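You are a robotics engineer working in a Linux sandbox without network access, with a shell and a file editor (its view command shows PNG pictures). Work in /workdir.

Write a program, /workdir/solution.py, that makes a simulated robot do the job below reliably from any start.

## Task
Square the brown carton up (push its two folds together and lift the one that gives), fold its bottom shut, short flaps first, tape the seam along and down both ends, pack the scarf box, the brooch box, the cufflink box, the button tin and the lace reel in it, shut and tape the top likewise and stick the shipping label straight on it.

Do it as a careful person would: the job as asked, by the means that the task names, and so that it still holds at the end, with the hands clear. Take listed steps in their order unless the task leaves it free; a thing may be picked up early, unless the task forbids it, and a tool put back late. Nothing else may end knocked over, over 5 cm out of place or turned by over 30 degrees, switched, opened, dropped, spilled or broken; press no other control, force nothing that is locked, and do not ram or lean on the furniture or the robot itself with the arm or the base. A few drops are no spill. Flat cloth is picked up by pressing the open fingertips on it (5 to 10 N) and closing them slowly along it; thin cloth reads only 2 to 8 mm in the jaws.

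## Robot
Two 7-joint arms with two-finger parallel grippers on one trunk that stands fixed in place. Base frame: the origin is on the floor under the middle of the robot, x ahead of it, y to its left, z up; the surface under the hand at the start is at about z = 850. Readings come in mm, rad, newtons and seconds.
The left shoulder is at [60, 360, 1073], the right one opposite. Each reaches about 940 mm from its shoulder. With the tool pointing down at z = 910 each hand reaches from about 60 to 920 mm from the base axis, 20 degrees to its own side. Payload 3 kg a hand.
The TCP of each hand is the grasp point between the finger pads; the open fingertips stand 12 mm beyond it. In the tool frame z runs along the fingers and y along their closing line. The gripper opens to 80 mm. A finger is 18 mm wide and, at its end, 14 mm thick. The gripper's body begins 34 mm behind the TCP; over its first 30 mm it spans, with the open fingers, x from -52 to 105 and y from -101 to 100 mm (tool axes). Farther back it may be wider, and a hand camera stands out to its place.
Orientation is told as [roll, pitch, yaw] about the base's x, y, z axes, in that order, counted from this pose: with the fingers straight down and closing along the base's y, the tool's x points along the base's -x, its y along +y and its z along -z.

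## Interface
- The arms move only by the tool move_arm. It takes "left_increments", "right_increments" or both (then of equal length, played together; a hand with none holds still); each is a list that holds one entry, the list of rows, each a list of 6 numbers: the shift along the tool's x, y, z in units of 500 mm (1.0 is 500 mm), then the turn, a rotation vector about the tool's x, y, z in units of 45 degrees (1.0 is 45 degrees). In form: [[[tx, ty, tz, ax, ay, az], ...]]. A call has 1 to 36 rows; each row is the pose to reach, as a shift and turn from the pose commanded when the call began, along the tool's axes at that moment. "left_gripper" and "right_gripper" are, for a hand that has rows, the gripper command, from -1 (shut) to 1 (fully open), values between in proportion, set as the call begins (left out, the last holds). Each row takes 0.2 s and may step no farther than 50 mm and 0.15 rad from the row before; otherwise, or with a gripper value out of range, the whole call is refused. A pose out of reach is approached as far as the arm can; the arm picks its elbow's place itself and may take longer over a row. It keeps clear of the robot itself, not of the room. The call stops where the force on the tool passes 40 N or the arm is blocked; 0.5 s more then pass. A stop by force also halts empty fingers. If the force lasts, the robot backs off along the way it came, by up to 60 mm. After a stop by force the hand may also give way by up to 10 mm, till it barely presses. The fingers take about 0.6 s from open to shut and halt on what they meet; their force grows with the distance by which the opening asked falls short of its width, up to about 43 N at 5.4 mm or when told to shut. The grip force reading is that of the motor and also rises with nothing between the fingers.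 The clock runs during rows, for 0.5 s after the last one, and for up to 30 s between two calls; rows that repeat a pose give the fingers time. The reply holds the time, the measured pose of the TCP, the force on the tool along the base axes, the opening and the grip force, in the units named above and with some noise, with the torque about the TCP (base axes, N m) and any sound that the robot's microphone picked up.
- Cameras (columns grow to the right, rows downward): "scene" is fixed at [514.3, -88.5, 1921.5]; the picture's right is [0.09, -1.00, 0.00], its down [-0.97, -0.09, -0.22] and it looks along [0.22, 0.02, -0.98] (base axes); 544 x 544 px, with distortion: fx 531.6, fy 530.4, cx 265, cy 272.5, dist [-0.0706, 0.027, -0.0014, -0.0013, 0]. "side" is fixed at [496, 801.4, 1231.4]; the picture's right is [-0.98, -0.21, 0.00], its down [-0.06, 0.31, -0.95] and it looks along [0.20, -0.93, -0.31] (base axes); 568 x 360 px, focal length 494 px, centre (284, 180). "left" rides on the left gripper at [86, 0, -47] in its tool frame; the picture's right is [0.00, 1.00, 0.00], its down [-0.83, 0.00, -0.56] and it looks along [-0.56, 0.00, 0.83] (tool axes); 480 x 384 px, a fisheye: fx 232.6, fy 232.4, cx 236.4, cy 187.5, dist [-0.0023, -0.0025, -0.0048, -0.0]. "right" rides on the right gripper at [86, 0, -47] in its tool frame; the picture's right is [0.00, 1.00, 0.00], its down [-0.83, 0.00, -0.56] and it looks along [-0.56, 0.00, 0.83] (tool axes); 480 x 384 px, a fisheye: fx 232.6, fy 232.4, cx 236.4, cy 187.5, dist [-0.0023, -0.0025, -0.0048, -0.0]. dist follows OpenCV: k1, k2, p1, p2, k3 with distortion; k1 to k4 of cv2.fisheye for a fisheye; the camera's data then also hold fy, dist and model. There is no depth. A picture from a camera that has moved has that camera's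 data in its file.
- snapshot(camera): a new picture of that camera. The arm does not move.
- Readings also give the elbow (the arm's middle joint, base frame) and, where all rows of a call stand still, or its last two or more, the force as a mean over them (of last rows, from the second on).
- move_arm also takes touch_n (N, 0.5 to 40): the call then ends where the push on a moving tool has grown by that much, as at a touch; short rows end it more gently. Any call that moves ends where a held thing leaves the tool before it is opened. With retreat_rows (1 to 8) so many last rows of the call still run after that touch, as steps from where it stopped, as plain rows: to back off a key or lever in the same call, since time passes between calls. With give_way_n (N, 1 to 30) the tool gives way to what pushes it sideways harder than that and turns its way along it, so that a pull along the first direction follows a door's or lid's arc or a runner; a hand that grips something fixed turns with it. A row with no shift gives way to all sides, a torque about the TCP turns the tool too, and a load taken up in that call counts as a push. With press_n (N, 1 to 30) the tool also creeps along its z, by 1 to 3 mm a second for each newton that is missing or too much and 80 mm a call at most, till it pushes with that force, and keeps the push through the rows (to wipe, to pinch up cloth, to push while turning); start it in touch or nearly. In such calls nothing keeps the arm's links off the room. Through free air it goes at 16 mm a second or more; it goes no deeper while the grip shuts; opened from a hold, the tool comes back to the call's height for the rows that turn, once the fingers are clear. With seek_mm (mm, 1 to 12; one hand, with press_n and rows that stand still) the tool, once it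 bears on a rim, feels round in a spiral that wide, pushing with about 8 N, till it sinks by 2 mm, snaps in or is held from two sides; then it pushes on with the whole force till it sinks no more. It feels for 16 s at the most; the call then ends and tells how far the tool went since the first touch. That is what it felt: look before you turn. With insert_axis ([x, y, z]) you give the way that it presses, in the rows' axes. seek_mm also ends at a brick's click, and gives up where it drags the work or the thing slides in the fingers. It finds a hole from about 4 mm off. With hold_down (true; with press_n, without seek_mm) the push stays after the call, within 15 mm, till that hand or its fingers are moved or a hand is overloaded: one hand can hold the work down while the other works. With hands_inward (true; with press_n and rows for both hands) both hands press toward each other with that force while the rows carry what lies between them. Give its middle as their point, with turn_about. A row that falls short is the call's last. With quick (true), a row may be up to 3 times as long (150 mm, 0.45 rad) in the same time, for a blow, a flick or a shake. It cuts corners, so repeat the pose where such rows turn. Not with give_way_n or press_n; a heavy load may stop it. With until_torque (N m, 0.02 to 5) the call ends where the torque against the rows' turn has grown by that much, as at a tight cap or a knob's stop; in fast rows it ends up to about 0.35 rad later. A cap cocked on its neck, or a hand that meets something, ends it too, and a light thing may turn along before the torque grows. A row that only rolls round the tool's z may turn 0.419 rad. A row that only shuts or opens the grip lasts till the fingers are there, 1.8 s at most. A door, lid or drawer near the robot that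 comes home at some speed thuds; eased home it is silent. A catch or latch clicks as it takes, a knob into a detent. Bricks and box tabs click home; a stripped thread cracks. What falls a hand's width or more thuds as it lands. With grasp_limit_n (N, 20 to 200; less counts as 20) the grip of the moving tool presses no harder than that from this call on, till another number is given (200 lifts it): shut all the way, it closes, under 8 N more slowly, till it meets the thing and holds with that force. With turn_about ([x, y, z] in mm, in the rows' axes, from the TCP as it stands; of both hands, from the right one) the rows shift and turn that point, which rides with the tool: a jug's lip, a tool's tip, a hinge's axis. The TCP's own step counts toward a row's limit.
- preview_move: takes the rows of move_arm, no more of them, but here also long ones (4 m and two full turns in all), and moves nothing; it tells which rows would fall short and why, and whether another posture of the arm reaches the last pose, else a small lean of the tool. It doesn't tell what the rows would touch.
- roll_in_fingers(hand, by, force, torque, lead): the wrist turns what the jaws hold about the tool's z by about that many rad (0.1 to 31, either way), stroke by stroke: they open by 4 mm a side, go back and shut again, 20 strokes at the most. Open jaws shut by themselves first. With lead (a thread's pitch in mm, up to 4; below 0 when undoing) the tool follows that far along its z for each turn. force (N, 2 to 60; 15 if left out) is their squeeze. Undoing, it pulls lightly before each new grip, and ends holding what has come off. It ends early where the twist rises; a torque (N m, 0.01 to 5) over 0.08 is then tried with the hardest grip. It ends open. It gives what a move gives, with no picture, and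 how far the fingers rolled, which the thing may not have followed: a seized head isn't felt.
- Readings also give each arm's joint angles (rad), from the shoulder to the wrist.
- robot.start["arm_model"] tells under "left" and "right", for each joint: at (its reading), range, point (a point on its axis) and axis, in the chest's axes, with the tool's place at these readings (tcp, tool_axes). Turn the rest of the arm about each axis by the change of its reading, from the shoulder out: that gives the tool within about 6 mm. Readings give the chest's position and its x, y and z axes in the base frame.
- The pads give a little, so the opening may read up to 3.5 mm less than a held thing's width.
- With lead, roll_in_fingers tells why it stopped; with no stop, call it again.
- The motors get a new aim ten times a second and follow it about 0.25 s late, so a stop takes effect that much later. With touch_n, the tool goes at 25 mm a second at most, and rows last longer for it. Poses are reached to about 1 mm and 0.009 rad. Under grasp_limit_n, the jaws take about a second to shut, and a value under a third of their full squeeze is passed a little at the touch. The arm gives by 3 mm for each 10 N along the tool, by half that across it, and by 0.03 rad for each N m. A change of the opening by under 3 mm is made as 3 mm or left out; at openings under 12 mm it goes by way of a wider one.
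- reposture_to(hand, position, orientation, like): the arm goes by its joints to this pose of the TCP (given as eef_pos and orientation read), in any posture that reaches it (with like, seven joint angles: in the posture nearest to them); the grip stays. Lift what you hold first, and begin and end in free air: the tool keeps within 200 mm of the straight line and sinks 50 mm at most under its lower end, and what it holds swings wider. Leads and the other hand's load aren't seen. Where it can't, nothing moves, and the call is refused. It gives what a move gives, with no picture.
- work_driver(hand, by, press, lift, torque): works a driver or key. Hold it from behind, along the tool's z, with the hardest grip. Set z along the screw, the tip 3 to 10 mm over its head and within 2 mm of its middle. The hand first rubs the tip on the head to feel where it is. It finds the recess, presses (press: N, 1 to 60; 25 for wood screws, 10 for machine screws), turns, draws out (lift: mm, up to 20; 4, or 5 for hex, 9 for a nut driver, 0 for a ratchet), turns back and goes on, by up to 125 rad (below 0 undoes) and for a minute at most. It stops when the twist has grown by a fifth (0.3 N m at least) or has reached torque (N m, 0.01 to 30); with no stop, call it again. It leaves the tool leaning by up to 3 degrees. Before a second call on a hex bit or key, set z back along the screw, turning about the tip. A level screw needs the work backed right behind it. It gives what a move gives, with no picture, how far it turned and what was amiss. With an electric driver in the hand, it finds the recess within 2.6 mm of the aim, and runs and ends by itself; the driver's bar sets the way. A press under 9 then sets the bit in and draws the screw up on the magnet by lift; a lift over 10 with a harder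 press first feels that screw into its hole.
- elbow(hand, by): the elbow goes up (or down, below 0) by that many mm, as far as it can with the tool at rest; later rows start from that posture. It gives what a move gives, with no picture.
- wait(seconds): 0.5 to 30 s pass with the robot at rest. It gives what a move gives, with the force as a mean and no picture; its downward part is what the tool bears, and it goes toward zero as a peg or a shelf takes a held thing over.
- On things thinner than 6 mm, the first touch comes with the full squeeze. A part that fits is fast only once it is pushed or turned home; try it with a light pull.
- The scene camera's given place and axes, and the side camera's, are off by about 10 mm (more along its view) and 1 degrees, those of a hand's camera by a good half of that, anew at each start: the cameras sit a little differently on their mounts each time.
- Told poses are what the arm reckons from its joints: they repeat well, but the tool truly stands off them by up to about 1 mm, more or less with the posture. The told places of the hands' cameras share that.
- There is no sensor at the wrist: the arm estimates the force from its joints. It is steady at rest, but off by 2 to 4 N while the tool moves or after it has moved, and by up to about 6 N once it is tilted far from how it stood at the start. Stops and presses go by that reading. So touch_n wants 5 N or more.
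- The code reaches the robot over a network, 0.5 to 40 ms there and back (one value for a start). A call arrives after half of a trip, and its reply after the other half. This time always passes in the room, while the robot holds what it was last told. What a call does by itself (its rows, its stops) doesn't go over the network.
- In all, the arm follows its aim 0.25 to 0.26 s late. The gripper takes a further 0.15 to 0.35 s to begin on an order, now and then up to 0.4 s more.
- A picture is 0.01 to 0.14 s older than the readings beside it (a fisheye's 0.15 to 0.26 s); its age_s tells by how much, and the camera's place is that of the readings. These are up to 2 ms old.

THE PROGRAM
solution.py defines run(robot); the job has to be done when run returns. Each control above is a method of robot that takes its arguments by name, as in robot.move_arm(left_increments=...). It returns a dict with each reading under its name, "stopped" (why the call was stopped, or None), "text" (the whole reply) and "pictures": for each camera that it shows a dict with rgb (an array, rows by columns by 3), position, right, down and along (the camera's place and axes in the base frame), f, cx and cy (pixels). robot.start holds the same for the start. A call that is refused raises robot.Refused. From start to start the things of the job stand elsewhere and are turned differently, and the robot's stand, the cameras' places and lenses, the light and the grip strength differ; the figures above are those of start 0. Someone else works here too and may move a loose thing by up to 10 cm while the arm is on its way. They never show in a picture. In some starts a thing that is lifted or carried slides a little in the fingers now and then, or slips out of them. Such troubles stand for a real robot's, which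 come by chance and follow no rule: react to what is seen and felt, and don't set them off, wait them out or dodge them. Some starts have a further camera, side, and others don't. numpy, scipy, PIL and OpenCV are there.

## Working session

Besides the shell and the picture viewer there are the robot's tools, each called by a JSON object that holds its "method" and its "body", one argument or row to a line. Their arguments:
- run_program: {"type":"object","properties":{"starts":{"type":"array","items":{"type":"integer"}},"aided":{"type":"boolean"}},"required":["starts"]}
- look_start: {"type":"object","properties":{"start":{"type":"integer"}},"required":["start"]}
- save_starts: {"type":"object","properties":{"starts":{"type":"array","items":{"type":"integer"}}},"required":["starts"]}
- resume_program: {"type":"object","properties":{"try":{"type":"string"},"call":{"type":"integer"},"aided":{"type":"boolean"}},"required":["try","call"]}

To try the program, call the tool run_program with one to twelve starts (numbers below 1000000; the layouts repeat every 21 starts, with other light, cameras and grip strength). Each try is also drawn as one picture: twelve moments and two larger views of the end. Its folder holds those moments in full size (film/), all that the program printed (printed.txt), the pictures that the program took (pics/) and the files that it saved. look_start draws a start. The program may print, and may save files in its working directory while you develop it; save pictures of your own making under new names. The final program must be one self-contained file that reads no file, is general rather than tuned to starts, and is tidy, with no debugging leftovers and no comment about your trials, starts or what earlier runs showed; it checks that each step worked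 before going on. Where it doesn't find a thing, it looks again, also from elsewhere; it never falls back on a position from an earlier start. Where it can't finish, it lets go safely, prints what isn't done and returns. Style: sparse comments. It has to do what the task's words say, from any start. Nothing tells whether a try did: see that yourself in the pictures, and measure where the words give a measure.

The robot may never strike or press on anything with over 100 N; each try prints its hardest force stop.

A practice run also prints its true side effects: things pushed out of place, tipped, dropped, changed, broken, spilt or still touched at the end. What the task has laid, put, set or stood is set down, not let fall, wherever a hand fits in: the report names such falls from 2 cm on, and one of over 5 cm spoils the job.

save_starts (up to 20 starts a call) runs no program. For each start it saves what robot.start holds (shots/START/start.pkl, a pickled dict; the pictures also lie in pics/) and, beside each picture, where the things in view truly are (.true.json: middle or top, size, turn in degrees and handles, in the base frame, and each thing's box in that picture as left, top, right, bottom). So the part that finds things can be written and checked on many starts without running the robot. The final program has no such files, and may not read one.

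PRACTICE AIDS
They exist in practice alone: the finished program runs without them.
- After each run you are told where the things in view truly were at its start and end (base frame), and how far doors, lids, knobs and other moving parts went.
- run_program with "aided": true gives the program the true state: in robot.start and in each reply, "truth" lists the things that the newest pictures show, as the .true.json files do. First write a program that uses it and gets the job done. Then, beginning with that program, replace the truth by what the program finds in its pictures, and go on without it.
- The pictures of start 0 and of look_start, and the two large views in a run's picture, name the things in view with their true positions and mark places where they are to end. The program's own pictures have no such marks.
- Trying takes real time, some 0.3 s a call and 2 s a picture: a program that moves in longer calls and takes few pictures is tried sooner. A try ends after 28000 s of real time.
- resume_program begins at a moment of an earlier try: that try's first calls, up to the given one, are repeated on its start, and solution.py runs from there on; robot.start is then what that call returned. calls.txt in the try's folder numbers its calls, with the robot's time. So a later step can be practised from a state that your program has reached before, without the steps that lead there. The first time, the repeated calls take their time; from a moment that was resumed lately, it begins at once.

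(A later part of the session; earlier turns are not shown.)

```bash
cd /workdir && cat src/n_tape.py src/o_pack.py
```

```text
# The tape gun's frame lies at its middle, x from the handle to the roller, z along the roll's axis.
# It is held with the handle's end resting under the hand's camera, so that its weight can't turn it in the jaws.
DRAG = pose(vec(-48, -16, 23), DOWN)
HANDLE = pose(vec(-48, -16, -1), rot(Y, -20.5) @ DOWN)
ROLLER = vec(139.5, -47, 0)
TAIL = 55


def gun_way(G, edge):
    """From the gun's place out to where the hand has room for a deep grip."""
    return [G] + [shifted(G, vec(edge + 115 - G[0, 3], y, 0)) for y in (4, 66)]


def grip_handle(A, T):
    """Shuts the fingers on the gun's handle, or opens them again if it isn't there."""
    held = not A.go("right", T, grip=45, step=5, turn=0.08, hold=1, touch_n=15) and 20 < A.grip("right", 0) < 24.5
    if not held:
        A.grip("right", 45)
    return held


def drag_gun(A, way):
    if grip_handle(A, way[0] @ DRAG):
        A.go("right", [shifted(G @ DRAG, Z) for G in way[1:]], step=10, hold=1)
        return A.grip("right", 45)


def take_gun(A, room):
    """Finds the gun, pulls it clear of its neighbours and lifts it."""
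    G, pulled = room.gun, False
    A.ready("right", viewing(apply(G, -20 * X), 380, heading(G), 60))
    for _ in range(3):
        poses = [viewing(apply(G, -20 * X), distance, side, 58) for distance, side in ((250, 0), (380, -25), (400, 25))]
        G = locate(A, "right", "the tape gun", poses, lambda views: find_gun(views, apply(G, 36 * X)[:2], 150), 0.38)
        if not pulled:
            room.gun = G
        way = [G, *gun_way(room.gun, room.edge)[1 + pulled:]]
        A.go("right", [shifted(G @ DRAG, 60 * Z), shifted(G @ DRAG, 25 * Z)], grip=45)
        if drag_gun(A, way):
            pulled = True
            A.go("right", shifted(way[-1] @ HANDLE, 14 * Z), turn=0.08)
            if grip_handle(A, way[-1] @ HANDLE):
                room.gun_in_hand = True
                A.go("right", shifted(way[-1] @ HANDLE, 30 * Z), step=8)
                return
    raise Failed("the fingers miss the tape gun")


def put_gun(A, room):
    way = gun_way(room.gun, room.edge)[::-1]
    here, over = A.cmd["right"], shifted(way[0] @ HANDLE, 120 * Z)
    A.go("right", [shifted(blend(here, over, 0.5), vec(0, -40, 70)), over, shifted(way[0] @ HANDLE, 40 * Z)], step=30, turn=0.11)
    A.go("right", way[0] @ HANDLE, step=5, hold=1, touch_n=15)
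    A.grip("right", 45)
    room.gun_in_hand = False
    A.go("right", shifted(way[0] @ DRAG, 3 * Z), step=8, turn=0.08)
    back = drag_gun(A, way)
    A.go("right", shifted(A.cmd["right"], 100 * Z), step=20)
    require(back, "the tape gun can't be put back")


def rolling(B, x, z, slope):
    """The hand that holds the roller at x, z of the carton, the gun's handle raised by the slope."""
    R = np.column_stack([X * cos(slope) - Z * sin(slope), X * sin(slope) + Z * cos(slope), -Y])
    return B @ pose(vec(x, 0, z) - R @ ROLLER, R) @ HANDLE


def roll(A, B, top, way, **options):
    """Takes the roller through (x, height over the top, slope)."""
    A.go("right", [rolling(B, x, top + z, slope) for x, z, slope in way], **options)


def tape_end(A, B, top, out, slope, heights, push):
    """Rolls along the far (1) or near (-1) end wall. The gun yields in the jaws under this push, so the hand keeps closing in."""
    first, last = heights
    for more in (0, 3, 6):
        before = A.rips
        roll(A, B, top, [(out * (END + 26), first, slope)], step=15)
        roll(A, B, top, [(out * (END + 6), first, slope)], step=4, hold=1)
        wall = apply(inv(B) @ A.at("right") @ inv(HANDLE), ROLLER)[0] - out * (push + more)
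        roll(A, B, top, [(wall, first, slope), (wall - 4 * out, last, slope)], step=4)
        if A.rips - before >= 1 + (more == 0):
            return wall - 4 * out
        roll(A, B, top, [(out * (END + 26), last, slope)], step=10)
    raise Failed("no tape sticks to the carton's end")


def steadying(B, x, z):
    """The left hand with its fingertips on the left rim of the shut carton."""
    return leaning(apply(B, vec(x, 64, z)), B[:3, 1], 38, corner=vec(9, 0, 12))


def tape_seam(A, B, top):
    ahead, side = B[:3, 0], B[:3, 1]

    def aside(z):
        return steadying(B, -10, top + z)

    here, over = A.cmd["right"], rolling(B, END + 30, top + 15, 82)
    A.go("right", [shifted(here, vec(-60, 0, 200)), shifted(blend(here, over, 0.5), vec(-40, -60, 150)), shifted(over, vec(-30, -80, 20)), over], step=25, turn=0.1)
    A.go("left", shifted(A.cmd["left"], -3.5 * Z), step=4)
    roll(A, B, top, [(END + 26, -TAIL, 85)], step=15)
    A.set_elbow("right", 1400)
    wall = tape_end(A, B, top, 1, 85, (-TAIL, -3), 8)
    roll(A, B, top, [(wall + 1, 5, 80), (wall - 6, 8.5, 75)], step=3)
    roll(A, B, top, [(25, 8.3, 68)], step=7)
    here = A.cmd["left"]
    upright = leaning(apply(B, vec(-115, 130, top + 35)), unit(side / 2 - ahead), 22)
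    A.go("left", [shifted(here, 20 * Z - 20 * ahead), shifted(here, 30 * Z - 30 * ahead + 60 * side), upright,
                  shifted(aside(30), 50 * side), aside(20)], step=20, grip=80)
    A.go("left", aside(-7), step=5)
    roll(A, B, top, [(-40, 8, 66), (-END - 2, 7.5, 64)], step=7)
    roll(A, B, top, [(-END - 14, 7, 54), (-END - 22, 0, 36)], step=12, turn=0.08)
    wall = tape_end(A, B, top, -1, 22, (-8, -TAIL), 4)
    roll(A, B, top, [(wall - 22, -TAIL, 24)], step=8)
    A.go("right", [shifted(rolling(B, -END - 50, top - 20, 45), -80 * side), shifted(rolling(B, -END - 50, top + 60, 60), -200 * side)], step=20)
    A.go("left", aside(60), step=15)


def pinch(P, clear):
    """Both hands with their fingertips at the long walls, on the y axis of the frame P."""
    return [P @ pose(out * (SHORT / 2 + CARD + clear) - 9 * X - R @ vec(9, 0, 12), R)
            for out in (Y, -Y) for R in [aim(-out * cos(15) + X * sin(15), -X)]]


def quarter_turn(A, first, last, corners):
    """Rolls the pinched carton by 90 degrees, its corners (in the pinch frame) clear of the table."""
    A.move(*pinch(first, -5), step=4, hold=1)
    way = []
    for t in np.linspace(0, 1, 11):
        P = blend(first, last, t)
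        way.append(shifted(P, (apply(first, corners)[:, 2].min() + 15 - apply(P, corners)[:, 2].min()) * Z))
    A.move(*zip(*[pinch(P, -5) for P in way]), step=15, turn=0.1)
    A.move(*pinch(last, -5), step=5, hold=1)
    A.move(*pinch(last, 15), step=7)


def turn_over(A, B, goal):
    tall = RIM_DOWN + CARD
    corners = np.array([(x, 0, z) for x in (-END, END) for z in (-tall / 2, tall / 2)])
    stands = [B @ pose(tall / 2 * Z), goal @ pose(END * Z, rot(Y, 90)), goal @ pose(tall / 2 * Z, rot(Y, 180))]
    holds = [pose(vec(-30, 0, 50)), pose(vec(-35, 0, 12), rot(Y, -90))]
    first = stands[0] @ holds[0]
    over = pinch(shifted(first, 90 * Z), 50)
    for hand, T in zip(HANDS, over):
        A.ready(hand, shifted(T, vec(-40, 0, 1170 - T[2, 3])))
    A.move(*zip(over, pinch(first, 15)), step=25, grips={"left": 20, "right": 20})
    for i, hold in enumerate(holds):
        if i:
            A.move(*zip(*[pinch(blend(stands[1] @ holds[0], stands[1] @ hold, t), 15) for t in (0.25, 0.5, 0.75, 1)]), turn=0.12)
        quarter_turn(A, stands[i] @ hold, stands[i + 1] @ hold, apply(inv(hold), corners))
    A.move(*pinch(shifted(stands[2] @ holds[1], 170 * Z), 70), step=25)


# The hand only fits into the carton's middle, so the things are stacked there:
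# size, colour, place across the carton, height of what it rests on, lean of the hand, grip off the middle, gap at release.
THINGS = {
    "scarf box": ((110, 50, 28), (68, 134, 125), -14, 3.5, 29.5, 12, 12),
    "brooch box": ((50, 45, 26), (212, 113, 138), -43, 31.5, 31, -4, 4),
    "cufflink box": ((55, 40, 30), (57, 66, 104), 14, 31.5, 13, 12, 9),
    "button tin": ((52, 52, 30), (212, 166, 54), -43, 57.5, 26, 0, 3),
    "lace reel": ((52, 52, 30), (220, 207, 183), 14, 61.5, 5, 0, 3),
}


def wound(T):
    """How far the left wrist is turned from the middle of its range."""
    return wrap(heading(T) - 120)


def swing(start, goal, count=4):
    """Poses from start to goal whose camera does not pass the end of the wrist's range."""
    yaw = wound(goal) - wound(start)
    unwound = pose(goal[:3, 3], rot(Z, -yaw) @ goal[:3, :3])
    way = [(blend(start, unwound, t), t) for t in np.linspace(0, 1, count + 1)[1:]]
    return [pose(T[:3, 3], rot(Z, yaw * t) @ T[:3, :3]) for T, t in way]


def holding(name):
    """The hand in the frame of a thing, which lies at the middle of its top, x along its length."""
    size, _, _, _, lean, off, _ = THINGS[name]
    return leaning(vec(off, 0, -16 - 3 * (size[0] == size[1])), -X, lean, -1)


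def higher(T, by):
    """Far out the arm can only rise if it also draws back."""
    return shifted(T, max(0, by) * vec(-0.5 * (T[0, 3] > 740), 0, 1))


def raised(grip, height):
    """Over a grip, and away from the carton."""
    return higher(shifted(grip, vec(0, 0.4 * max(0, height - 35), min(height, 70))), height - 70)


def reach_for(A, name, T, walls, others):
    """Of the ways to grip a thing, one that the arm reaches well and that keeps it off the rest. Returns the hand and the thing's width in it."""
    size, chain, options = THINGS[name][0], A.chain["left"], []
    for roll, turn in itertools.product((0, 6, 12, 20), range(0, 360, 20 if size[0] == size[1] else 90 if size[0] < 60 else 180)):
        grip, along, width = T @ pose(R=rot(Z, turn)) @ holding(name), T[:3, :3] @ rot(Z, turn) @ X, size[turn % 180 == 0]
        grip = turned(grip, grip[:3, 3], along, -roll * np.sign(along[1]))
        points = hand_points([raised(grip, h) for h in (0, 35, 70, 110)], width + 20)
        cost = abs(wound(grip) - 100) + 2 * roll**2 + 80 * max(0, 10 - clearance(points, walls)) + 40 * max(0, 3 - clearance(points, others))
        options.append((cost, len(options), grip, width))
    best = math.inf, None, None
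    for cost, _, grip, width in sorted(options):
        if cost < best[0]:
            q, miss = chain.solve(raised(grip, 40), (0, 0.6, 0, 1.6, 0, 1.2, math.radians(wound(grip) - 50)), 0.25, held=[0])
            _, points, axes = chain.forward(q)
            wrist = points[5] - 40 * Z + np.outer((-80, -40, 0, 40, 80), axes[5])
            cost += 1500 * max(0, 0.85 - q[3]) + 30 * max(0, 70 - clearance(wrist, walls))
            if miss < 1 and cost < best[0]:
                best = cost, grip, width
    require(best[1] is not None, f"the {name} is out of reach")
    return best[1:]


def over(A, T):
    """Takes the left hand to a high pose without winding its wrist up."""
    up = higher(A.cmd["left"], TABLE + 225 - A.cmd["left"][2, 3])
    return [up, *swing(up, T)]


def search(A, room, name):
    """Looks for a thing from several sides. Returns its frame, or None if it lies in the carton."""
    B, size, colour = room.carton, *THINGS[name][:2]
    for target, side in (((680, 130), -20), ((720, 330), 0), ((800, 150), 20), ((620, 480), 20)):
        view = A.look("left", over(A, viewing(vec(*target, TABLE), 360, side, 68)), grip=80)
        view.blocks += [(B @ F, half) for F, half in carton(RIM_UP, 90, 0, 0, -36, -50)[1]]
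        found = [find_thing([view], name, target, 210, base) for base in (0, 7)]
        T, score = next((f for f in found[1:] if f[0] is not None and on_mat(room, f[0])), found[0])
        if score > SURE:
            return T
        if side < 0:
            view = A.look("left", over(A, viewing(apply(B, 50 * Z), 280, heading(B) - 10, 72)))
            if patches([view], colour, 45, size[1] / 2, B[:2, 3], 80)[0][1] > 0.15:
                return None
    raise Failed(f"the {name} isn't to be seen")


def on_mat(room, T):
    return cv2.pointPolygonTest(room.mat[:, :2].astype(np.float32), (float(T[0, 3]), float(T[1, 3])), False) > 0


def seen_again(A, room, name, reach):
    """Looks for a thing near its last place. Returns how far it has moved, or None if it isn't there."""
    before = room.things[name]
    T, score = find_thing([A.look("left")], name, before[:2, 3], reach, 7 * on_mat(room, before))
    if score > SURE:
        room.things[name] = T
        return gap(before, T)[0]


def pick(A, room, name):
    """Takes a thing if it still lies where it was last seen. Returns its width in the fingers, or None."""
    walls = [(room.carton @ F, half) for F, half in carton(RIM_UP, 90, 0, 0, -38, -50)[1]]
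    others = [(F @ pose(-THINGS[n][0][2] / 2 * Z), vec(*THINGS[n][0]) / 2) for n, F in room.things.items() if n != name]
    grip, _ = reach_for(A, name, room.things[name], walls, others)
    A.go("left", [*over(A, raised(grip, 170)), raised(grip, 70)], grip=80, hold=2)
    moved = seen_again(A, room, name, 120)
    if moved is None:
        room.things[name] = search(A, room, name)
    if moved is None or moved > 20:
        return None
    grip, width = reach_for(A, name, room.things[name], walls, others)
    if gap(A.cmd["left"], grip)[1] > 0.5:
        A.go("left", over(A, raised(grip, 170)))
    A.go("left", [raised(grip, 70), raised(grip, 40)], grip=width + 20)
    between = not A.go("left", grip, step=5, hold=1, touch_n=15) and (seen_again(A, room, name, 40) or 0) < 6
    if between and abs(A.grip("left", 0, grasp_limit_n=20) - width + 1) < 4:
        return width
    A.grip("left", width + 25)
    A.go("left", [raised(grip, 35), raised(grip, 70)])
    return None


def put_in(A, B, name, width):
    """Returns whether the thing is then seen in its place."""
    size, _, y, base, lean, _, drop = THINGS[name]
    place = B @ pose(vec(0, y, base + size[2] + drop), rot(Z, -90 if lean > 10 else -100)) @ holding(name)
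    here, above = A.cmd["left"], shifted(place, (TABLE + 225 - place[2, 3]) * Z)
    A.go("left", [raised(here, 35), raised(here, 110)])
    A.go("left", over(A, shifted(above, vec(-20, 220, 0))) + [above])
    A.go("left", shifted(place, 40 * Z), step=20)
    A.go("left", place, step=5, touch_n=12)
    A.grip("left", width + 14)
    view = A.look("left", [shifted(A.cmd["left"], 30 * Z), above], step=20)
    return find_thing([view], name, apply(B, y * Y)[:2], 40, base)[1] > 0.1


def pack(A, room, name):
    for _ in range(8):
        width = pick(A, room, name)
        if width:
            try:
                placed = put_in(A, room.carton, name, width)
            except Slipped:
                placed = False
                A.go("left", A.cmd["left"], hold=8)
            room.things[name] = None if placed else search(A, room, name)
        if room.things[name] is None:
            del room.things[name]
            return
    raise Failed(f"the {name} can't be carried")
```

```bash
cd /workdir && cat src/e_fit.py src/f_find.py
```

```text
BINS = 12


def block(T, xs, ys, zs):
    """A box given by its extents in the frame T, as its own frame and half sizes."""
    span = np.array([xs, ys, zs], float)
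    return T @ pose(span.mean(1)), np.abs(span[:, 1] - span[:, 0]) / 2


def hand_blocks(T, width):
    half = width / 2
    return [block(T, (-23, 23), (-104, 104), (-100, -31)), block(T, (-55, -20), (-19, 19), (-85, -40)),
            block(T, (-46, 46), (-46, 46), (-300, -100)),
            block(T, (-12, 12), (half - 2, half + 28), (-34, 15)), block(T, (-12, 12), (2 - half, -half - 28), (-34, 15))]


def hand_points(poses, width):
    parts = [((-20, 20), (-100, 100), (-100, -34)), ((-52, -30), (-17, 17), (-82, -42)), ((76, 110), (-17, 17), (-80, -45)),
             ((-38, 38), (-38, 38), (-230, -105)), ((-9, 9), (-width / 2 - 16, -width / 2), (-34, 12)), ((-9, 9), (width / 2, width / 2 + 16), (-34, 12))]
    cloud = np.vstack([np.stack(np.meshgrid(*[np.linspace(a, b, round((b - a) / 16) + 2) for a, b in part]), -1).reshape(-1, 3) for part in parts])
    return np.vstack([apply(T, cloud) for T in poses])


def clearance(points, blocks):
    """How near the points come to the boxes; below zero inside."""
    gaps = [np.abs(apply(inv(F), points)) - half for F, half in blocks]
    return min(((np.linalg.norm(np.maximum(g, 0), axis=1) + np.minimum(g.max(1), 0)).min() for g in gaps), default=math.inf)


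def hidden(eye, points, blocks, slack=0.0):
    """Which points a box stands in front of."""
    out = np.zeros(points.shape[:-1], bool)
    for T, half in blocks:
        start, way = apply(inv(T), eye), (points - eye) @ T[:3, :3] + 1e-9
        a, b = (-half + slack - start) / way, (half - slack - start) / way
        enter, leave = np.minimum(a, b).max(-1), np.maximum(a, b).min(-1)
        out |= (enter < leave) & (leave > 0) & (enter < 1)
    return out


def outline(corners, closed=True, step=9.0):
    """Points along a chain of corners, each with the direction of its edge."""
    corners = np.asarray(corners, float)
    parts = []
    for a, b in zip(corners, np.roll(corners, -1, 0) if closed else corners[1:]):
        n = max(1, round(np.linalg.norm(b - a) / step))
        parts.append(np.c_[a + np.outer((np.arange(n) + 0.5) / n, b - a), np.tile(unit(b - a), (n, 1))])
    return np.vstack(parts)


def rectangle(xs, ys, z, step=9.0):
    return outline([(xs[0], ys[0], z), (xs[1], ys[0], z), (xs[1], ys[1], z), (xs[0], ys[1], z)], step=step)


def circle(x, y, z, radius, count=28):
    a = np.arange(count) * 2 * math.pi / count
    return np.c_[x + radius * np.cos(a), y + radius * np.sin(a), z + 0 * a, -np.sin(a), np.cos(a), 0 * a]


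def carried(T, edges):
    return np.c_[apply(T, edges[:, :3]), edges[:, 3:] @ T[:3, :3].T]


def on_table(x, y, yaw):
    return pose(vec(x, y, TABLE), rot(Z, yaw))


class View:
    """A picture with how well an edge of each direction fits each of its pixels."""

    def __init__(self, pic, blocks):
        self.pic, self.blocks, self.maps = pic, blocks, {}
        image = cv2.GaussianBlur(np.log(pic["rgb"].astype(np.float32) + 12), (0, 0), 0.8)
        gx, gy = (cv2.Scharr(image, -1, *d) / 32 for d in ((1, 0), (0, 1)))
        xx, xy, yy = ((a * b).sum(2) for a, b in ((gx, gx), (gx, gy), (gy, gy)))
        local = cv2.GaussianBlur(cv2.dilate(np.sqrt(xx + yy), np.ones((5, 5))), (0, 0), 1.5)
        rows, columns = np.indices(xx.shape)
        lens = np.hypot(columns - pic["cx"], rows - pic["cy"]) < 232
        self.sharp = []
        for k in range(BINS):
            c, s = cos(180 * k / BINS), sin(180 * k / BINS)
            along, across = xx * c * c + 2 * xy * c * s + yy * s * s, xx * s * s - 2 * xy * c * s + yy * c * c
            self.sharp.append(lens * np.maximum(np.sqrt(np.abs(across)) - 1.5 * np.sqrt(np.abs(along)), 0) / (local + 0.035))

    def scores(self, points, directions, blur):
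        if blur not in self.maps:
            wide = np.ones((2 * blur + 1,) * 2)
            self.maps[blur] = np.vstack([cv2.GaussianBlur(cv2.dilate(m, wide), (0, 0), 0.6 * blur) if blur else m for m in self.sharp])
        height = len(self.sharp[0])
        px = project(self.pic, points)
        d = project(self.pic, points + directions) - px
        k = np.round(np.arctan2(d[..., 1], d[..., 0]) * BINS / math.pi) % BINS
        rows = np.where((px[..., 1] > 1) & (px[..., 1] < height - 2), px[..., 1] + k * height, -9)
        return cv2.remap(self.maps[blur], px[..., 0].astype(np.float32), rows.astype(np.float32), cv2.INTER_LINEAR)

    def sees(self, points, blocks=()):
        px, eye = project(self.pic, points), self.pic["position"]
        inside = (np.hypot(px[..., 0] - self.pic["cx"], px[..., 1] - self.pic["cy"]) < 230) & (px[..., 1] > 2) & (px[..., 1] < 380)
        return inside & ~hidden(eye, points, self.blocks) & ~hidden(eye, points, blocks, 0.6)


def fit(views, model, place, spread, shape=(), play=()):
    """Lays a model's edges on the pictures. It stands on the table at place (x, y, yaw), give or take the spread (mm, degrees);
    the angles of its shape may differ by their play. Returns place, shape and how well the edges fit, from 0 to 1."""
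    place, shape, reach = np.array(place, float), np.array(shape, float), vec(*np.broadcast_to(spread[0], 2), spread[1])
    low, high = shape - play, shape + play
    size = np.linalg.norm(model(*shape)[0][:, :2], axis=1).max()
    scale = np.mean([np.linalg.norm(v.pic["position"] - vec(*place[:2], TABLE + 60)) / v.pic["f"] for v in views])

    def seen(angles):
        T, (edges, blocks) = on_table(*place), model(*angles)
        return [np.flatnonzero(v.sees(apply(T, edges[:, :3]), [(T @ F, half) for F, half in blocks])) for v in views]

    def rate(places, angles, shown, blur):
        edges, total = model(*angles)[0], np.zeros(len(places))
        c, s = np.cos(np.radians(places[:, 2:])), np.sin(np.radians(places[:, 2:]))
        for view, use in zip(views, shown):
            if len(use):
                x, y, z, dx, dy, dz = edges[use].T
                points = np.stack([places[:, :1] + c * x - s * y, places[:, 1:2] + s * x + c * y, TABLE + z + 0 * c], -1)
                total += view.scores(points, np.stack([c * dx - s * dy, s * dx + c * dy, dz + 0 * c], -1), blur).sum(1)
        return total

    def variants(i, by, count):
        return [np.where(np.arange(len(shape)) == i, a, shape) for a in np.unique(np.clip(shape[i] + by * np.arange(-count, count + 1), low[i], high[i]))]

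    first = step = max(4.0, min(9.0, reach[0] / 6))
    while step > 0.3:
        blur, shown, steps = round(0.55 * step / scale - 0.2), seen(shape), vec(step, step, math.degrees(step / size))
        axes = [p + d * np.arange(-round(r / d), round(r / d) + 1) for p, r, d in zip(place, reach, steps)]
        places = np.stack(np.meshgrid(*axes), -1).reshape(-1, 3)
        shapes = variants(0, 0.6 * step, math.ceil(play[0] / 0.6 / step) if step == first else 2) if len(shape) else [shape]
        thin = 1 + len(shapes) * len(places) * sum(map(len, shown)) // 8000000
        parts = np.array_split(places, len(places) // 3000 + 1)
        rates = np.array([np.concatenate([rate(part, a, [use[::thin] for use in shown], blur) for part in parts]) for a in shapes])
        i, j = np.unravel_index(rates.argmax(), rates.shape)
        shape, place = shapes[i], places[j]
        shown = seen(shape)
        for i in range(1, len(shape)):
            options = variants(i, 0.8 * step, math.ceil(play[i] / 0.8 / step) if step > 1.4 else 4)
            shape = max(options, key=lambda a: rate(place[None], a, shown, blur)[0])
        reach, step = (1.5 if step == first else 1) * steps * (reach > 0), step / 2
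    shown = seen(shape)
    return place, shape, rate(place[None], shape, shown, 0)[0] / max(sum(map(len, shown)), len(model(*shape)[0]) / 5)


def heading(T):
    return math.degrees(math.atan2(T[1, 0], T[0, 0]))


def spot(T):
    return vec(T[0, 3], T[1, 3], heading(T))


def likeness(view, colour):
    """How much each pixel has that colour, whatever the light."""
    image = np.log(cv2.GaussianBlur(view.pic["rgb"].astype(np.float32), (0, 0), 1) + 12)
    off = image - np.log(vec(*colour) + 12).astype(np.float32)
    shade = off.mean(2, keepdims=True)
    return np.exp(-((off - shade) ** 2).sum(2) / 0.06 - (shade[..., 0] / 0.8) ** 4)


def patches(views, colour, height, radius, middle, reach, count=1):
    """The places within reach of the middle where a patch of that colour and radius lies at that height, best first."""
    cell = 4.0
    xs, ys = (c + np.arange(-r - 40, r + 41, cell) for c, r in zip(middle, np.broadcast_to(reach, 2)))
    points = np.stack([*np.meshgrid(xs, ys), np.full((len(ys), len(xs)), TABLE + height)], -1)
    shown = [v.sees(points) for v in views]
    share = sum(sample(v.pic, points, likeness(v, colour)) * s for v, s in zip(views, shown)) / (sum(shown) + 0.3)
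    rate = cv2.GaussianBlur(share, (0, 0), 0.5 * radius / cell) - 0.7 * cv2.GaussianBlur(share, (0, 0), 1.5 * radius / cell)
    rate, points = rate[10:-10, 10:-10], points[10:-10, 10:-10]
    peaks = rate == cv2.dilate(rate, np.ones((13, 13)))
    return [(points[peaks][i, :2], rate[peaks][i]) for i in np.argsort(-rate[peaks])[:count]]


def rigid(edges, *blocks):
    return lambda: (edges, blocks)


def find_edge(views):
    """The x of the table's front edge."""
    edge = rigid(outline([(0, -500, 0), (0, 500, 0)], False, 16))
    place, _, score = fit(views, edge, (550, 0, 0), ((110, 0), 3))
    return place[0], score


def flat_edges():
    parts = [outline([(40, -125.7, 10), (259, -125.7, 7), (259, 125.7, 7), (40, 125.7, 10)], False),
             outline([(40, -121.6, 10), (-107, -123, 6), (-107, 123, 6), (40, 121.6, 10)], False)]
    parts += [outline([(u, 53 * side, 10), (u, 121 * side, 10)], False, 4) for u in (37.5, 42.5) for side in (1, -1)]
    return carried(pose(-75 * X), np.vstack(parts))


def find_flat(views, near, spread):
    """The frame of the flat carton's lower long wall, x towards the fold that lifts."""
    place, _, score = fit(views, rigid(flat_edges()), spot(near @ pose(75 * X)), spread)
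    return on_table(*place) @ pose(-75 * X), score


def find_mat(views):
    """The corners of the mat that the things lie on."""
    (middle, _), = patches(views, (125, 88, 105), 5, 110, (740, 230), (180, 200))
    corners = [(-95, -126, 5), (95, -126, 5), (95, 126, 5), (-95, 126, 5)]
    place, _, score = fit(views, rigid(outline(corners)), (*middle, 0), (45, 90))
    return apply(on_table(*place), corners), score


def find_gun(views, near=(780, -440), reach=(140, 180)):
    edges = np.vstack([circle(0, 0, 53, 38.3), circle(0, 0, 53, 53.5),
                       outline([(-76, -16, 41), (-187, -16, 41), (-187, -38, 41), (-76, -38, 41)], False, 5)])
    found = []
    for middle, _ in patches(views, (175, 52, 45), 53, 38, near, reach, 2):
        place, _, score = fit(views, rigid(edges), (*middle, 0), (20, 40))
        found.append((on_table(*place) @ pose(vec(-36, -10, 29)), score))
    return max(found, key=lambda f: f[1])


def find_label(views, near=(910, -350), reach=(130, 150), height=75, yaw=0):
    """The label, by default on its feeder, x along its length and away from the robot."""
    found = []
    for middle, _ in patches(views, (205, 200, 192), height, 40, near, reach, 3):
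        place, _, score = fit(views, rigid(rectangle((-58, 58), (-38.5, 38.5), height, 6)), (*middle, yaw), (40, 25))
        found.append((shifted(on_table(*place), height * Z), score))
    return max(found, key=lambda f: f[1])


def tape_share(view, B, top):
    """The share of the seam that has the tape's warmer colour on both of its sides."""
    rgb = plan_view(view.pic, B @ pose(top * Z), np.arange(-102, 103, 4.0), vec(-52, 52, -8, 8)) + 12.0
    warmth = np.log(rgb[..., 0] / rgb[..., 2])
    return (warmth[2:].min(0) > np.median(warmth[:2]) + 0.12).mean()


def solid(size, base):
    """The edges and the body of a box or, if it is as long as wide, of a drum."""
    x, y, top = size[0] / 2, size[1] / 2, base + size[2]
    if x == y:
        return rigid(np.vstack([circle(0, 0, top, x), circle(0, 0, base, x, 14)]), block(pose(), (-22, 22), (-22, 22), (base - 1, top - 1)))
    posts = [outline([(a, b, base), (a, b, top)], False) for a in (-x, x) for b in (-y, y)]
    return rigid(np.vstack([rectangle((-x, x), (-y, y), top, 5), rectangle((-x, x), (-y, y), base), *posts]),
                 block(pose(), (-x, x), (-y, y), (base, top)))


SURE = 0.18


def find_thing(views, name, near, reach, base=7):
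    """The middle of a thing's top, x along its length, and how well both its edges and its colour fit."""
    size, colour = THINGS[name][:2]
    found = []
    for middle, share in patches(views, colour, base + size[2], size[1] / 2, near, reach, 3):
        if share > 0.04:
            place, _, score = fit(views, solid(size, base), (*middle, 0), (12 + (size[0] - size[1]) / 2, 90 * (size[0] != size[1])))
            found.append((shifted(on_table(*place), (base + size[2] + 1) * Z), score * share**0.5))
    return max(found, key=lambda f: f[1], default=(None, 0))


@functools.cache
def sheet(length, height):
    return np.vstack([outline([(-length / 2, y, 0), (-length / 2, y, height), (length / 2, y, height), (length / 2, y, 0)], step=12)
                      for y in (0, CARD)])


def carton(rim, shear, *flaps, frame=pose()):
    """The standing carton about its middle, x along it. Its upper flaps (near, far, left, right) are folded inwards by these angles."""
    across, end = SHORT / 2 * vec(cos(shear), sin(shear), 0), vec(sin(shear), -cos(shear), 0)
    sides = ((-LONG / 2 * X, -end, SHORT, SUNK), (LONG / 2 * X, end, SHORT, SUNK), (across, Y, LONG, 0), (-across, -Y, LONG, 0))
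    panels = []
    for (middle, out, length, sunk), angle in zip(sides, flaps):
        side = frame @ pose(middle, np.column_stack([vec(out[1], -out[0], 0), out, Z]))
        panels += [(side @ pose(sunk * Z), length, rim - 2 * sunk), (turned(side @ pose((rim - sunk) * Z), apply(side, vec(0, CARD / 2, rim - sunk)), side[:3, 0], angle), length - 5, FLAP)]
    return (np.vstack([carried(T, sheet(length, height)) for T, length, height in panels]),
            [block(T, (-length / 2, length / 2), (0, CARD), (0, height)) for T, length, height in panels])


def skewed(shear):
    """The middle of a sheared carton, seen from where it would be if it were squared about its left wall."""
    return pose(SHORT / 2 * vec(-cos(shear), 1 - sin(shear), 0))


def find_carton(views, near, rim, shape, play, spread=(12, 6)):
    place, shape, score = fit(views, functools.partial(carton, rim), spot(near @ skewed(shape[0])), spread, shape, play)
    return on_table(*place) @ inv(skewed(shape[0])), shape, score


def find_tube(views, near):
    """The frame of the opened carton that lies on its long wall, and the angle at which its short walls stand."""
    lying = pose(vec(0, -FLAP - WALL / 2, SHORT / 2 + CARD), rot(X, -90))
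    place, shape, score = fit(views, lambda a: carton(RIM_DOWN, 180 - a, 0, 0, 0, 0, frame=lying @ skewed(180 - a)), spot(near), (25, 10), (50,), (45,))
    return on_table(*place), shape[0], score
```

```bash
cd /workdir && python3 lg.py 074_start22 -a 388 405; python3 lg.py 074_start26 -a 14 45 | cut -c1-260; cat lg.py
```

```text
##### 074_start22
#388 793s take_label:1263 |r [821 -420 937] F[1 -2 0] w43.7 :: W89 at [668 -54 902] 171
#389 795s take_label:1263 |r [822 -421 946] F[1 -4 14] w1.6 g39 :: W89 at [668 -54 902] 171
#390 798s take_label:1267 |r [824 -421 949] F[1 -2 -1] w43.9 :: W89 at [668 -54 902] 171
#391 800s take_label:1268 |r [782 -424 948] F[0 -3 0] w43.9 :: W89 at [668 -55 902] 171
#392 802s take_label:1261 |r [753 -428 1057] F[1 -4 -2] w79.8 :: W90 at [669 -55 902] 171
SEEN p48 label [875.6 -426.6 6.7] err [0.8 1.3 -0.3] score 0.74 cpu 0.1
#394 804s take_label:1262 |r [796 -424 947] F[0 -2 0] w43.9 :: W89 at [668 -55 902] 171
#395 806s take_label:1263 |r [825 -421 938] F[-1 -4 -1] w43.9 :: W89 at [668 -54 902] 171
#396 808s take_label:1263 |r [825 -421 938] F[0 -3 -2] w6.0 g39 :: W89 at [668 -54 902] 171
#397 810s take_label:1267 |r [825 -421 938] F[0 -3 -2] w44.2 :: W89 at [668 -54 902] 171
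#398 811s take_label:1268 |r [786 -426 947] F[0 -2 0] w44.2 :: W89 at [668 -55 902] 171
#399 813s take_label:1261 |r [757 -429 1058] F[0 -4 0] w80.1 :: W90 at [669 -55 902] 171
SEEN p49 label [883.2 -528.7 7.4] err [95.3 -99.2 1.4] score 0.42 cpu 0.1
#401 814s take_label:1261 |r [711 -384 1128] F[1 -2 -2] w80.1 :: W89 at [668 -55 902] 171
SEEN p50 label [1006.3 -367.2 17.5] err [274.7 -0.9 11.5] score 0.31 cpu 0.1
#403 816s take_label:1261 |r [723 -484 1127] F[0 -4 0] w80.1 :: W90 at [669 -54 902] 171
SEEN p51 label [1004.7 -362.4 18.3] err [275. 103.4 12.3] score 0.25 cpu 0.1
FAILED ['main:1628', 'label:1417', 'take_label:1261'] the label isn't to be seen
[-0. -0.3 0.2 2.1 0.1 1.3 0.2] [-0.9 0.3 0.6 1.8 -1.9 -0.4 -0.1]
##### 074_start26
#15 13s look_round:1308 |l [682 168 1064] F[0 0 -1] w80.0 |r [692 -273 1064] F[-1 -1 2] w80.0 :: W2 b[0 -0 - 0] t[- -0 - 0] at [716 -122 856] -94 v[100 -6 0]
SEEN p10 thing button tin [616.5 244.5 0. ] err [-0. -0.7 44. ] score 0.42 cpu 0.4
SEEN p10 thing lace reel [686.5 178.5 0. ] err [0.7 -0. 44. ] score 0.50 cpu 0.3
SEEN p10 thing brooch box [673.5 304.5 -42.6] err [-0. -0.7 1.4] score 0.40 cpu 0.6
SEEN p10 mat [553. 245. 691. 114. 864. 298. 726. 428.] score 0.43 cpu 1.0
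SEEN p10 gun [750.5 -494.9 -0.2] err None score 0.55 cpu 1.0
SEEN p10 edge 552 score 0.49 cpu 0.2
SEEN p10 thing cufflink box [744.5 238.5 -43. ] err [0.7 -0. 1. ] score 0.29 cpu 0.6
SEEN p10 flat [722.2 -46.8 -93.8] err [-0.2 0.1 0.2] score 0.48 cpu 1.1
SEEN p10 thing scarf box [767.1 333.6 -43.2] err [-1.1 -0.2 0.8] score 0.35 cpu 1.0
SEEN p10 label [863.2 -373.1 -3.5] err [-1.7 -0.2 -0.5] score 0.71 cpu 0.5
ROOM flat [700. -45.7 -90. ] work [672. -40. -11.]
=== 1 open_carton t=13.3
#18 24s slide_flat:705 |r [715 -146 884] F[0 1 0] w80.0 :: W2 b[- -0 0 0] t[- -0 - 0] at [717 -122 856] -94 v[100 -7 0]
#19 26s slide_flat:706 |r [714 -146 875] F[-1 1 2] w80.0 // stopped in row 5 (right hand): the force on the tool changed by as much as was asked; the commanded pose now lies on the row's lin :: W2 b[- -0 0 0] t[- -0 - 0] at [717 -122 856] -94 v[100 -7 0]
#20 27s slide_flat:708 |r [702 -146 875] F[2 -1 6] w80.0 :: W2 b[- -0 0 0] t[- -0 - 0] at [704 -122 856] -91 v[100 -2 0]
#21 28s slide_flat:709 |r [700 -146 931] F[0 0 1] w80.0 :: W2 b[- -0 0 0] t[- -0 - 0] at [703 -122 856] -91 v[100 -2 0]
#22 30s see_flat:1352 |r [643 -141 1091] F[0 0 1] w80.0 :: W2 b[0 -0 0 0] at [703 -122 856] -91 v[100 -2 1]
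SEEN p11 flat [704.2 -46.8 -91. ] err [-0.1 -0.9 -0. ] score 0.49 cpu 0.5
#24 35s square_up:722 |l [705 86 930] F[3 0 0] w0.0 g32 |r [699 -331 928] F[-1 2 1] w0.0 g33 :: W2 b[0 -0 - 0] t[0 -0 - -] at [703 -122 856] -91 v[100 -2 0]
#25 38s square_up:723 |l [705 82 864] F[0 -1 0] w0.0 |r [699 -327 866] F[1 0 1] w0.0 :: W2 b[0 -0 0 -] t[0 -0 - -] at [703 -122 856] -91 v[100 -2 0]
#26 40s square_up:724 |l [707 77 863] F[1 14 3] w0.0 |r [700 -315 867] F[-1 -15 1] w0.0 :: W2 b[0 -0 - -] t[0 -0 0 -] at [703 -118 856] -91 v[100 -2 1]
#27 44s square_up:725 |l [707 76 863] F[1 12 2] w0.0 |r [700 -307 913] F[-1 -11 -1] w0.0 :: W20 b[0 -0 - -] t[0 -0 0 -] at [703 -115 879] -91 v[100 -2 0]
#28 52s square_up:729 |l [707 127 874] F[-1 11 3] w0.0 |r [704 -146 1009] F[-2 -9 17] w0.0 :: W97 b[0 0 - -] t[0 0 - -] at [705 -30 928] -91 v[100 -1 0]
#29 54s square_up:729 |l [707 132 872] F[0 13 0] w0.0 |r [704 -135 1008] F[-3 -10 15] w0.0 :: W101 b[0 0 - -] t[0 0 - -] at [705 -25 927] -91 v[100 -1 0]
#30 58s square_up:730 |l [706 78 865] F[0 6 0] w0.0 |r [701 -247 986] F[-2 -2 5] w0.0 :: W59 b[0 0 0 -] t[0 0 - -] at [704 -83 918] -91 v[100 -1 0]
#31 64s square_up:731 |l [707 124 1130] F[2 0 -1] w0.0 |r [700 -339 1138] F[0 1 0] w0.0 :: W44 b[0 0 - 0] t[0 - - 0] at [703 -101 905] -91 v[100 -1 0]
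SEEN p12 tube [709.4 -49.4 -89.6] 38 score 0.22 err [2.4 5.4 1. ] -5 cpu 1.0
#33 69s see_flat:1352 |r [653 -144 1090] F[0 1 2] w80.0 :: W44 b[0 0 0 0] t[- 0 - 0] at [703 -101 905] -91 v[100 -1 0]
SEEN p13 flat [699.8 43.9 -90.1] err [-90.8 -5.8 0.9] score 0.26 cpu 0.5
#35 72s see_flat:1352 |r [609 -203 1144] F[0 0 2] w80.0 :: W44 b[0 0 - 0] t[0 - - 0] at [703 -101 905] -91 v[100 -1 0]
SEEN p14 flat [826.9 -67.4 -90.1] err None score 0.21 cpu 0.6
#37 76s see_flat:1352 |r [609 -86 1144] F[1 0 0] w80.0 :: W44 b[0 0 0 0] t[0 - - 0] at [703 -102 905] -91 v[100 -1 0]
SEEN p15 flat [711.4 -3.9 -88.6] err [-43.2 6.6 2.4] score 0.18 cpu 0.6
FAILED ['main:1628', 'open_carton:1366', 'see_flat:1352'] the flat carton isn't to be seen
[-0.1 0.5 0.6 1.4 -0.1 1.3 -1.1] [0.2 0.2 0.2 1.6 0. 1.4 1. ]
#42 78s let_go:1452 |l [707 124 1130] F[1 -1 1] w25.0 :: W44 b[0 0 - 0] t[0 - - 0] at [703 -101 905] -91 v[100 -1 0]
#43 79s let_go:1454 |l [707 129 1170] F[1 -1 1] w25.0 :: W44 b[0 0 0 0] t[- - - 0] at [703 -102 905] -91 v[100 -1 0]
#44 81s let_go:1452 |r [609 -86 1144] F[1 0 0] w80.0 :: W44 b[0 0 0 0] t[- - - 0] at [703 -102 905] -91 v[100 -1 0]
#45 82s let_go:1454 |r [611 -87 1184] F[0 1 -1] w80.0 :: W44 b[0 0 - 0] t[0 - - 0] at [703 -101 905] -91 v[100 -1 0]

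"""lg.py RUN [-a] [from to] : short (or whole) log of the runs that match."""
import sys,re,glob
a=sys.argv[1:]; full='-a' in a; a=[x for x in a if x!='-a']
for d in sorted(glob.glob(f'/workdir/runs/{a[0]}*')):
    print('#####',d.split('/')[-1])
    L=open(d+'/log.txt').read().split('\n'); n=0
    fail=next((i for i,l in enumerate(L) if l.startswith('FAILED')),None)
    for i,l in enumerate(L):
        m=re.match(r'#(\d+)',l)
        if m: n=int(m.group(1))
        if len(a)==2 and not re.search(a[1],l): continue
        if len(a)>2 and not int(a[1])<=n<=int(a[2]): continue
        if m and not full and len(a)==1:
            F=[abs(int(x)) for f in re.findall(r'F\[([^\]]*)\]',l) for x in f.split()]
            if not ('//' in re.sub(r'// heard: (rip|snap|, )+','',l) or max(F+[0])>19 or (fail and fail-4<=i)): continue
        print(re.sub(r'\[ +','[',re.sub(' +',' ',l))[:260])
```

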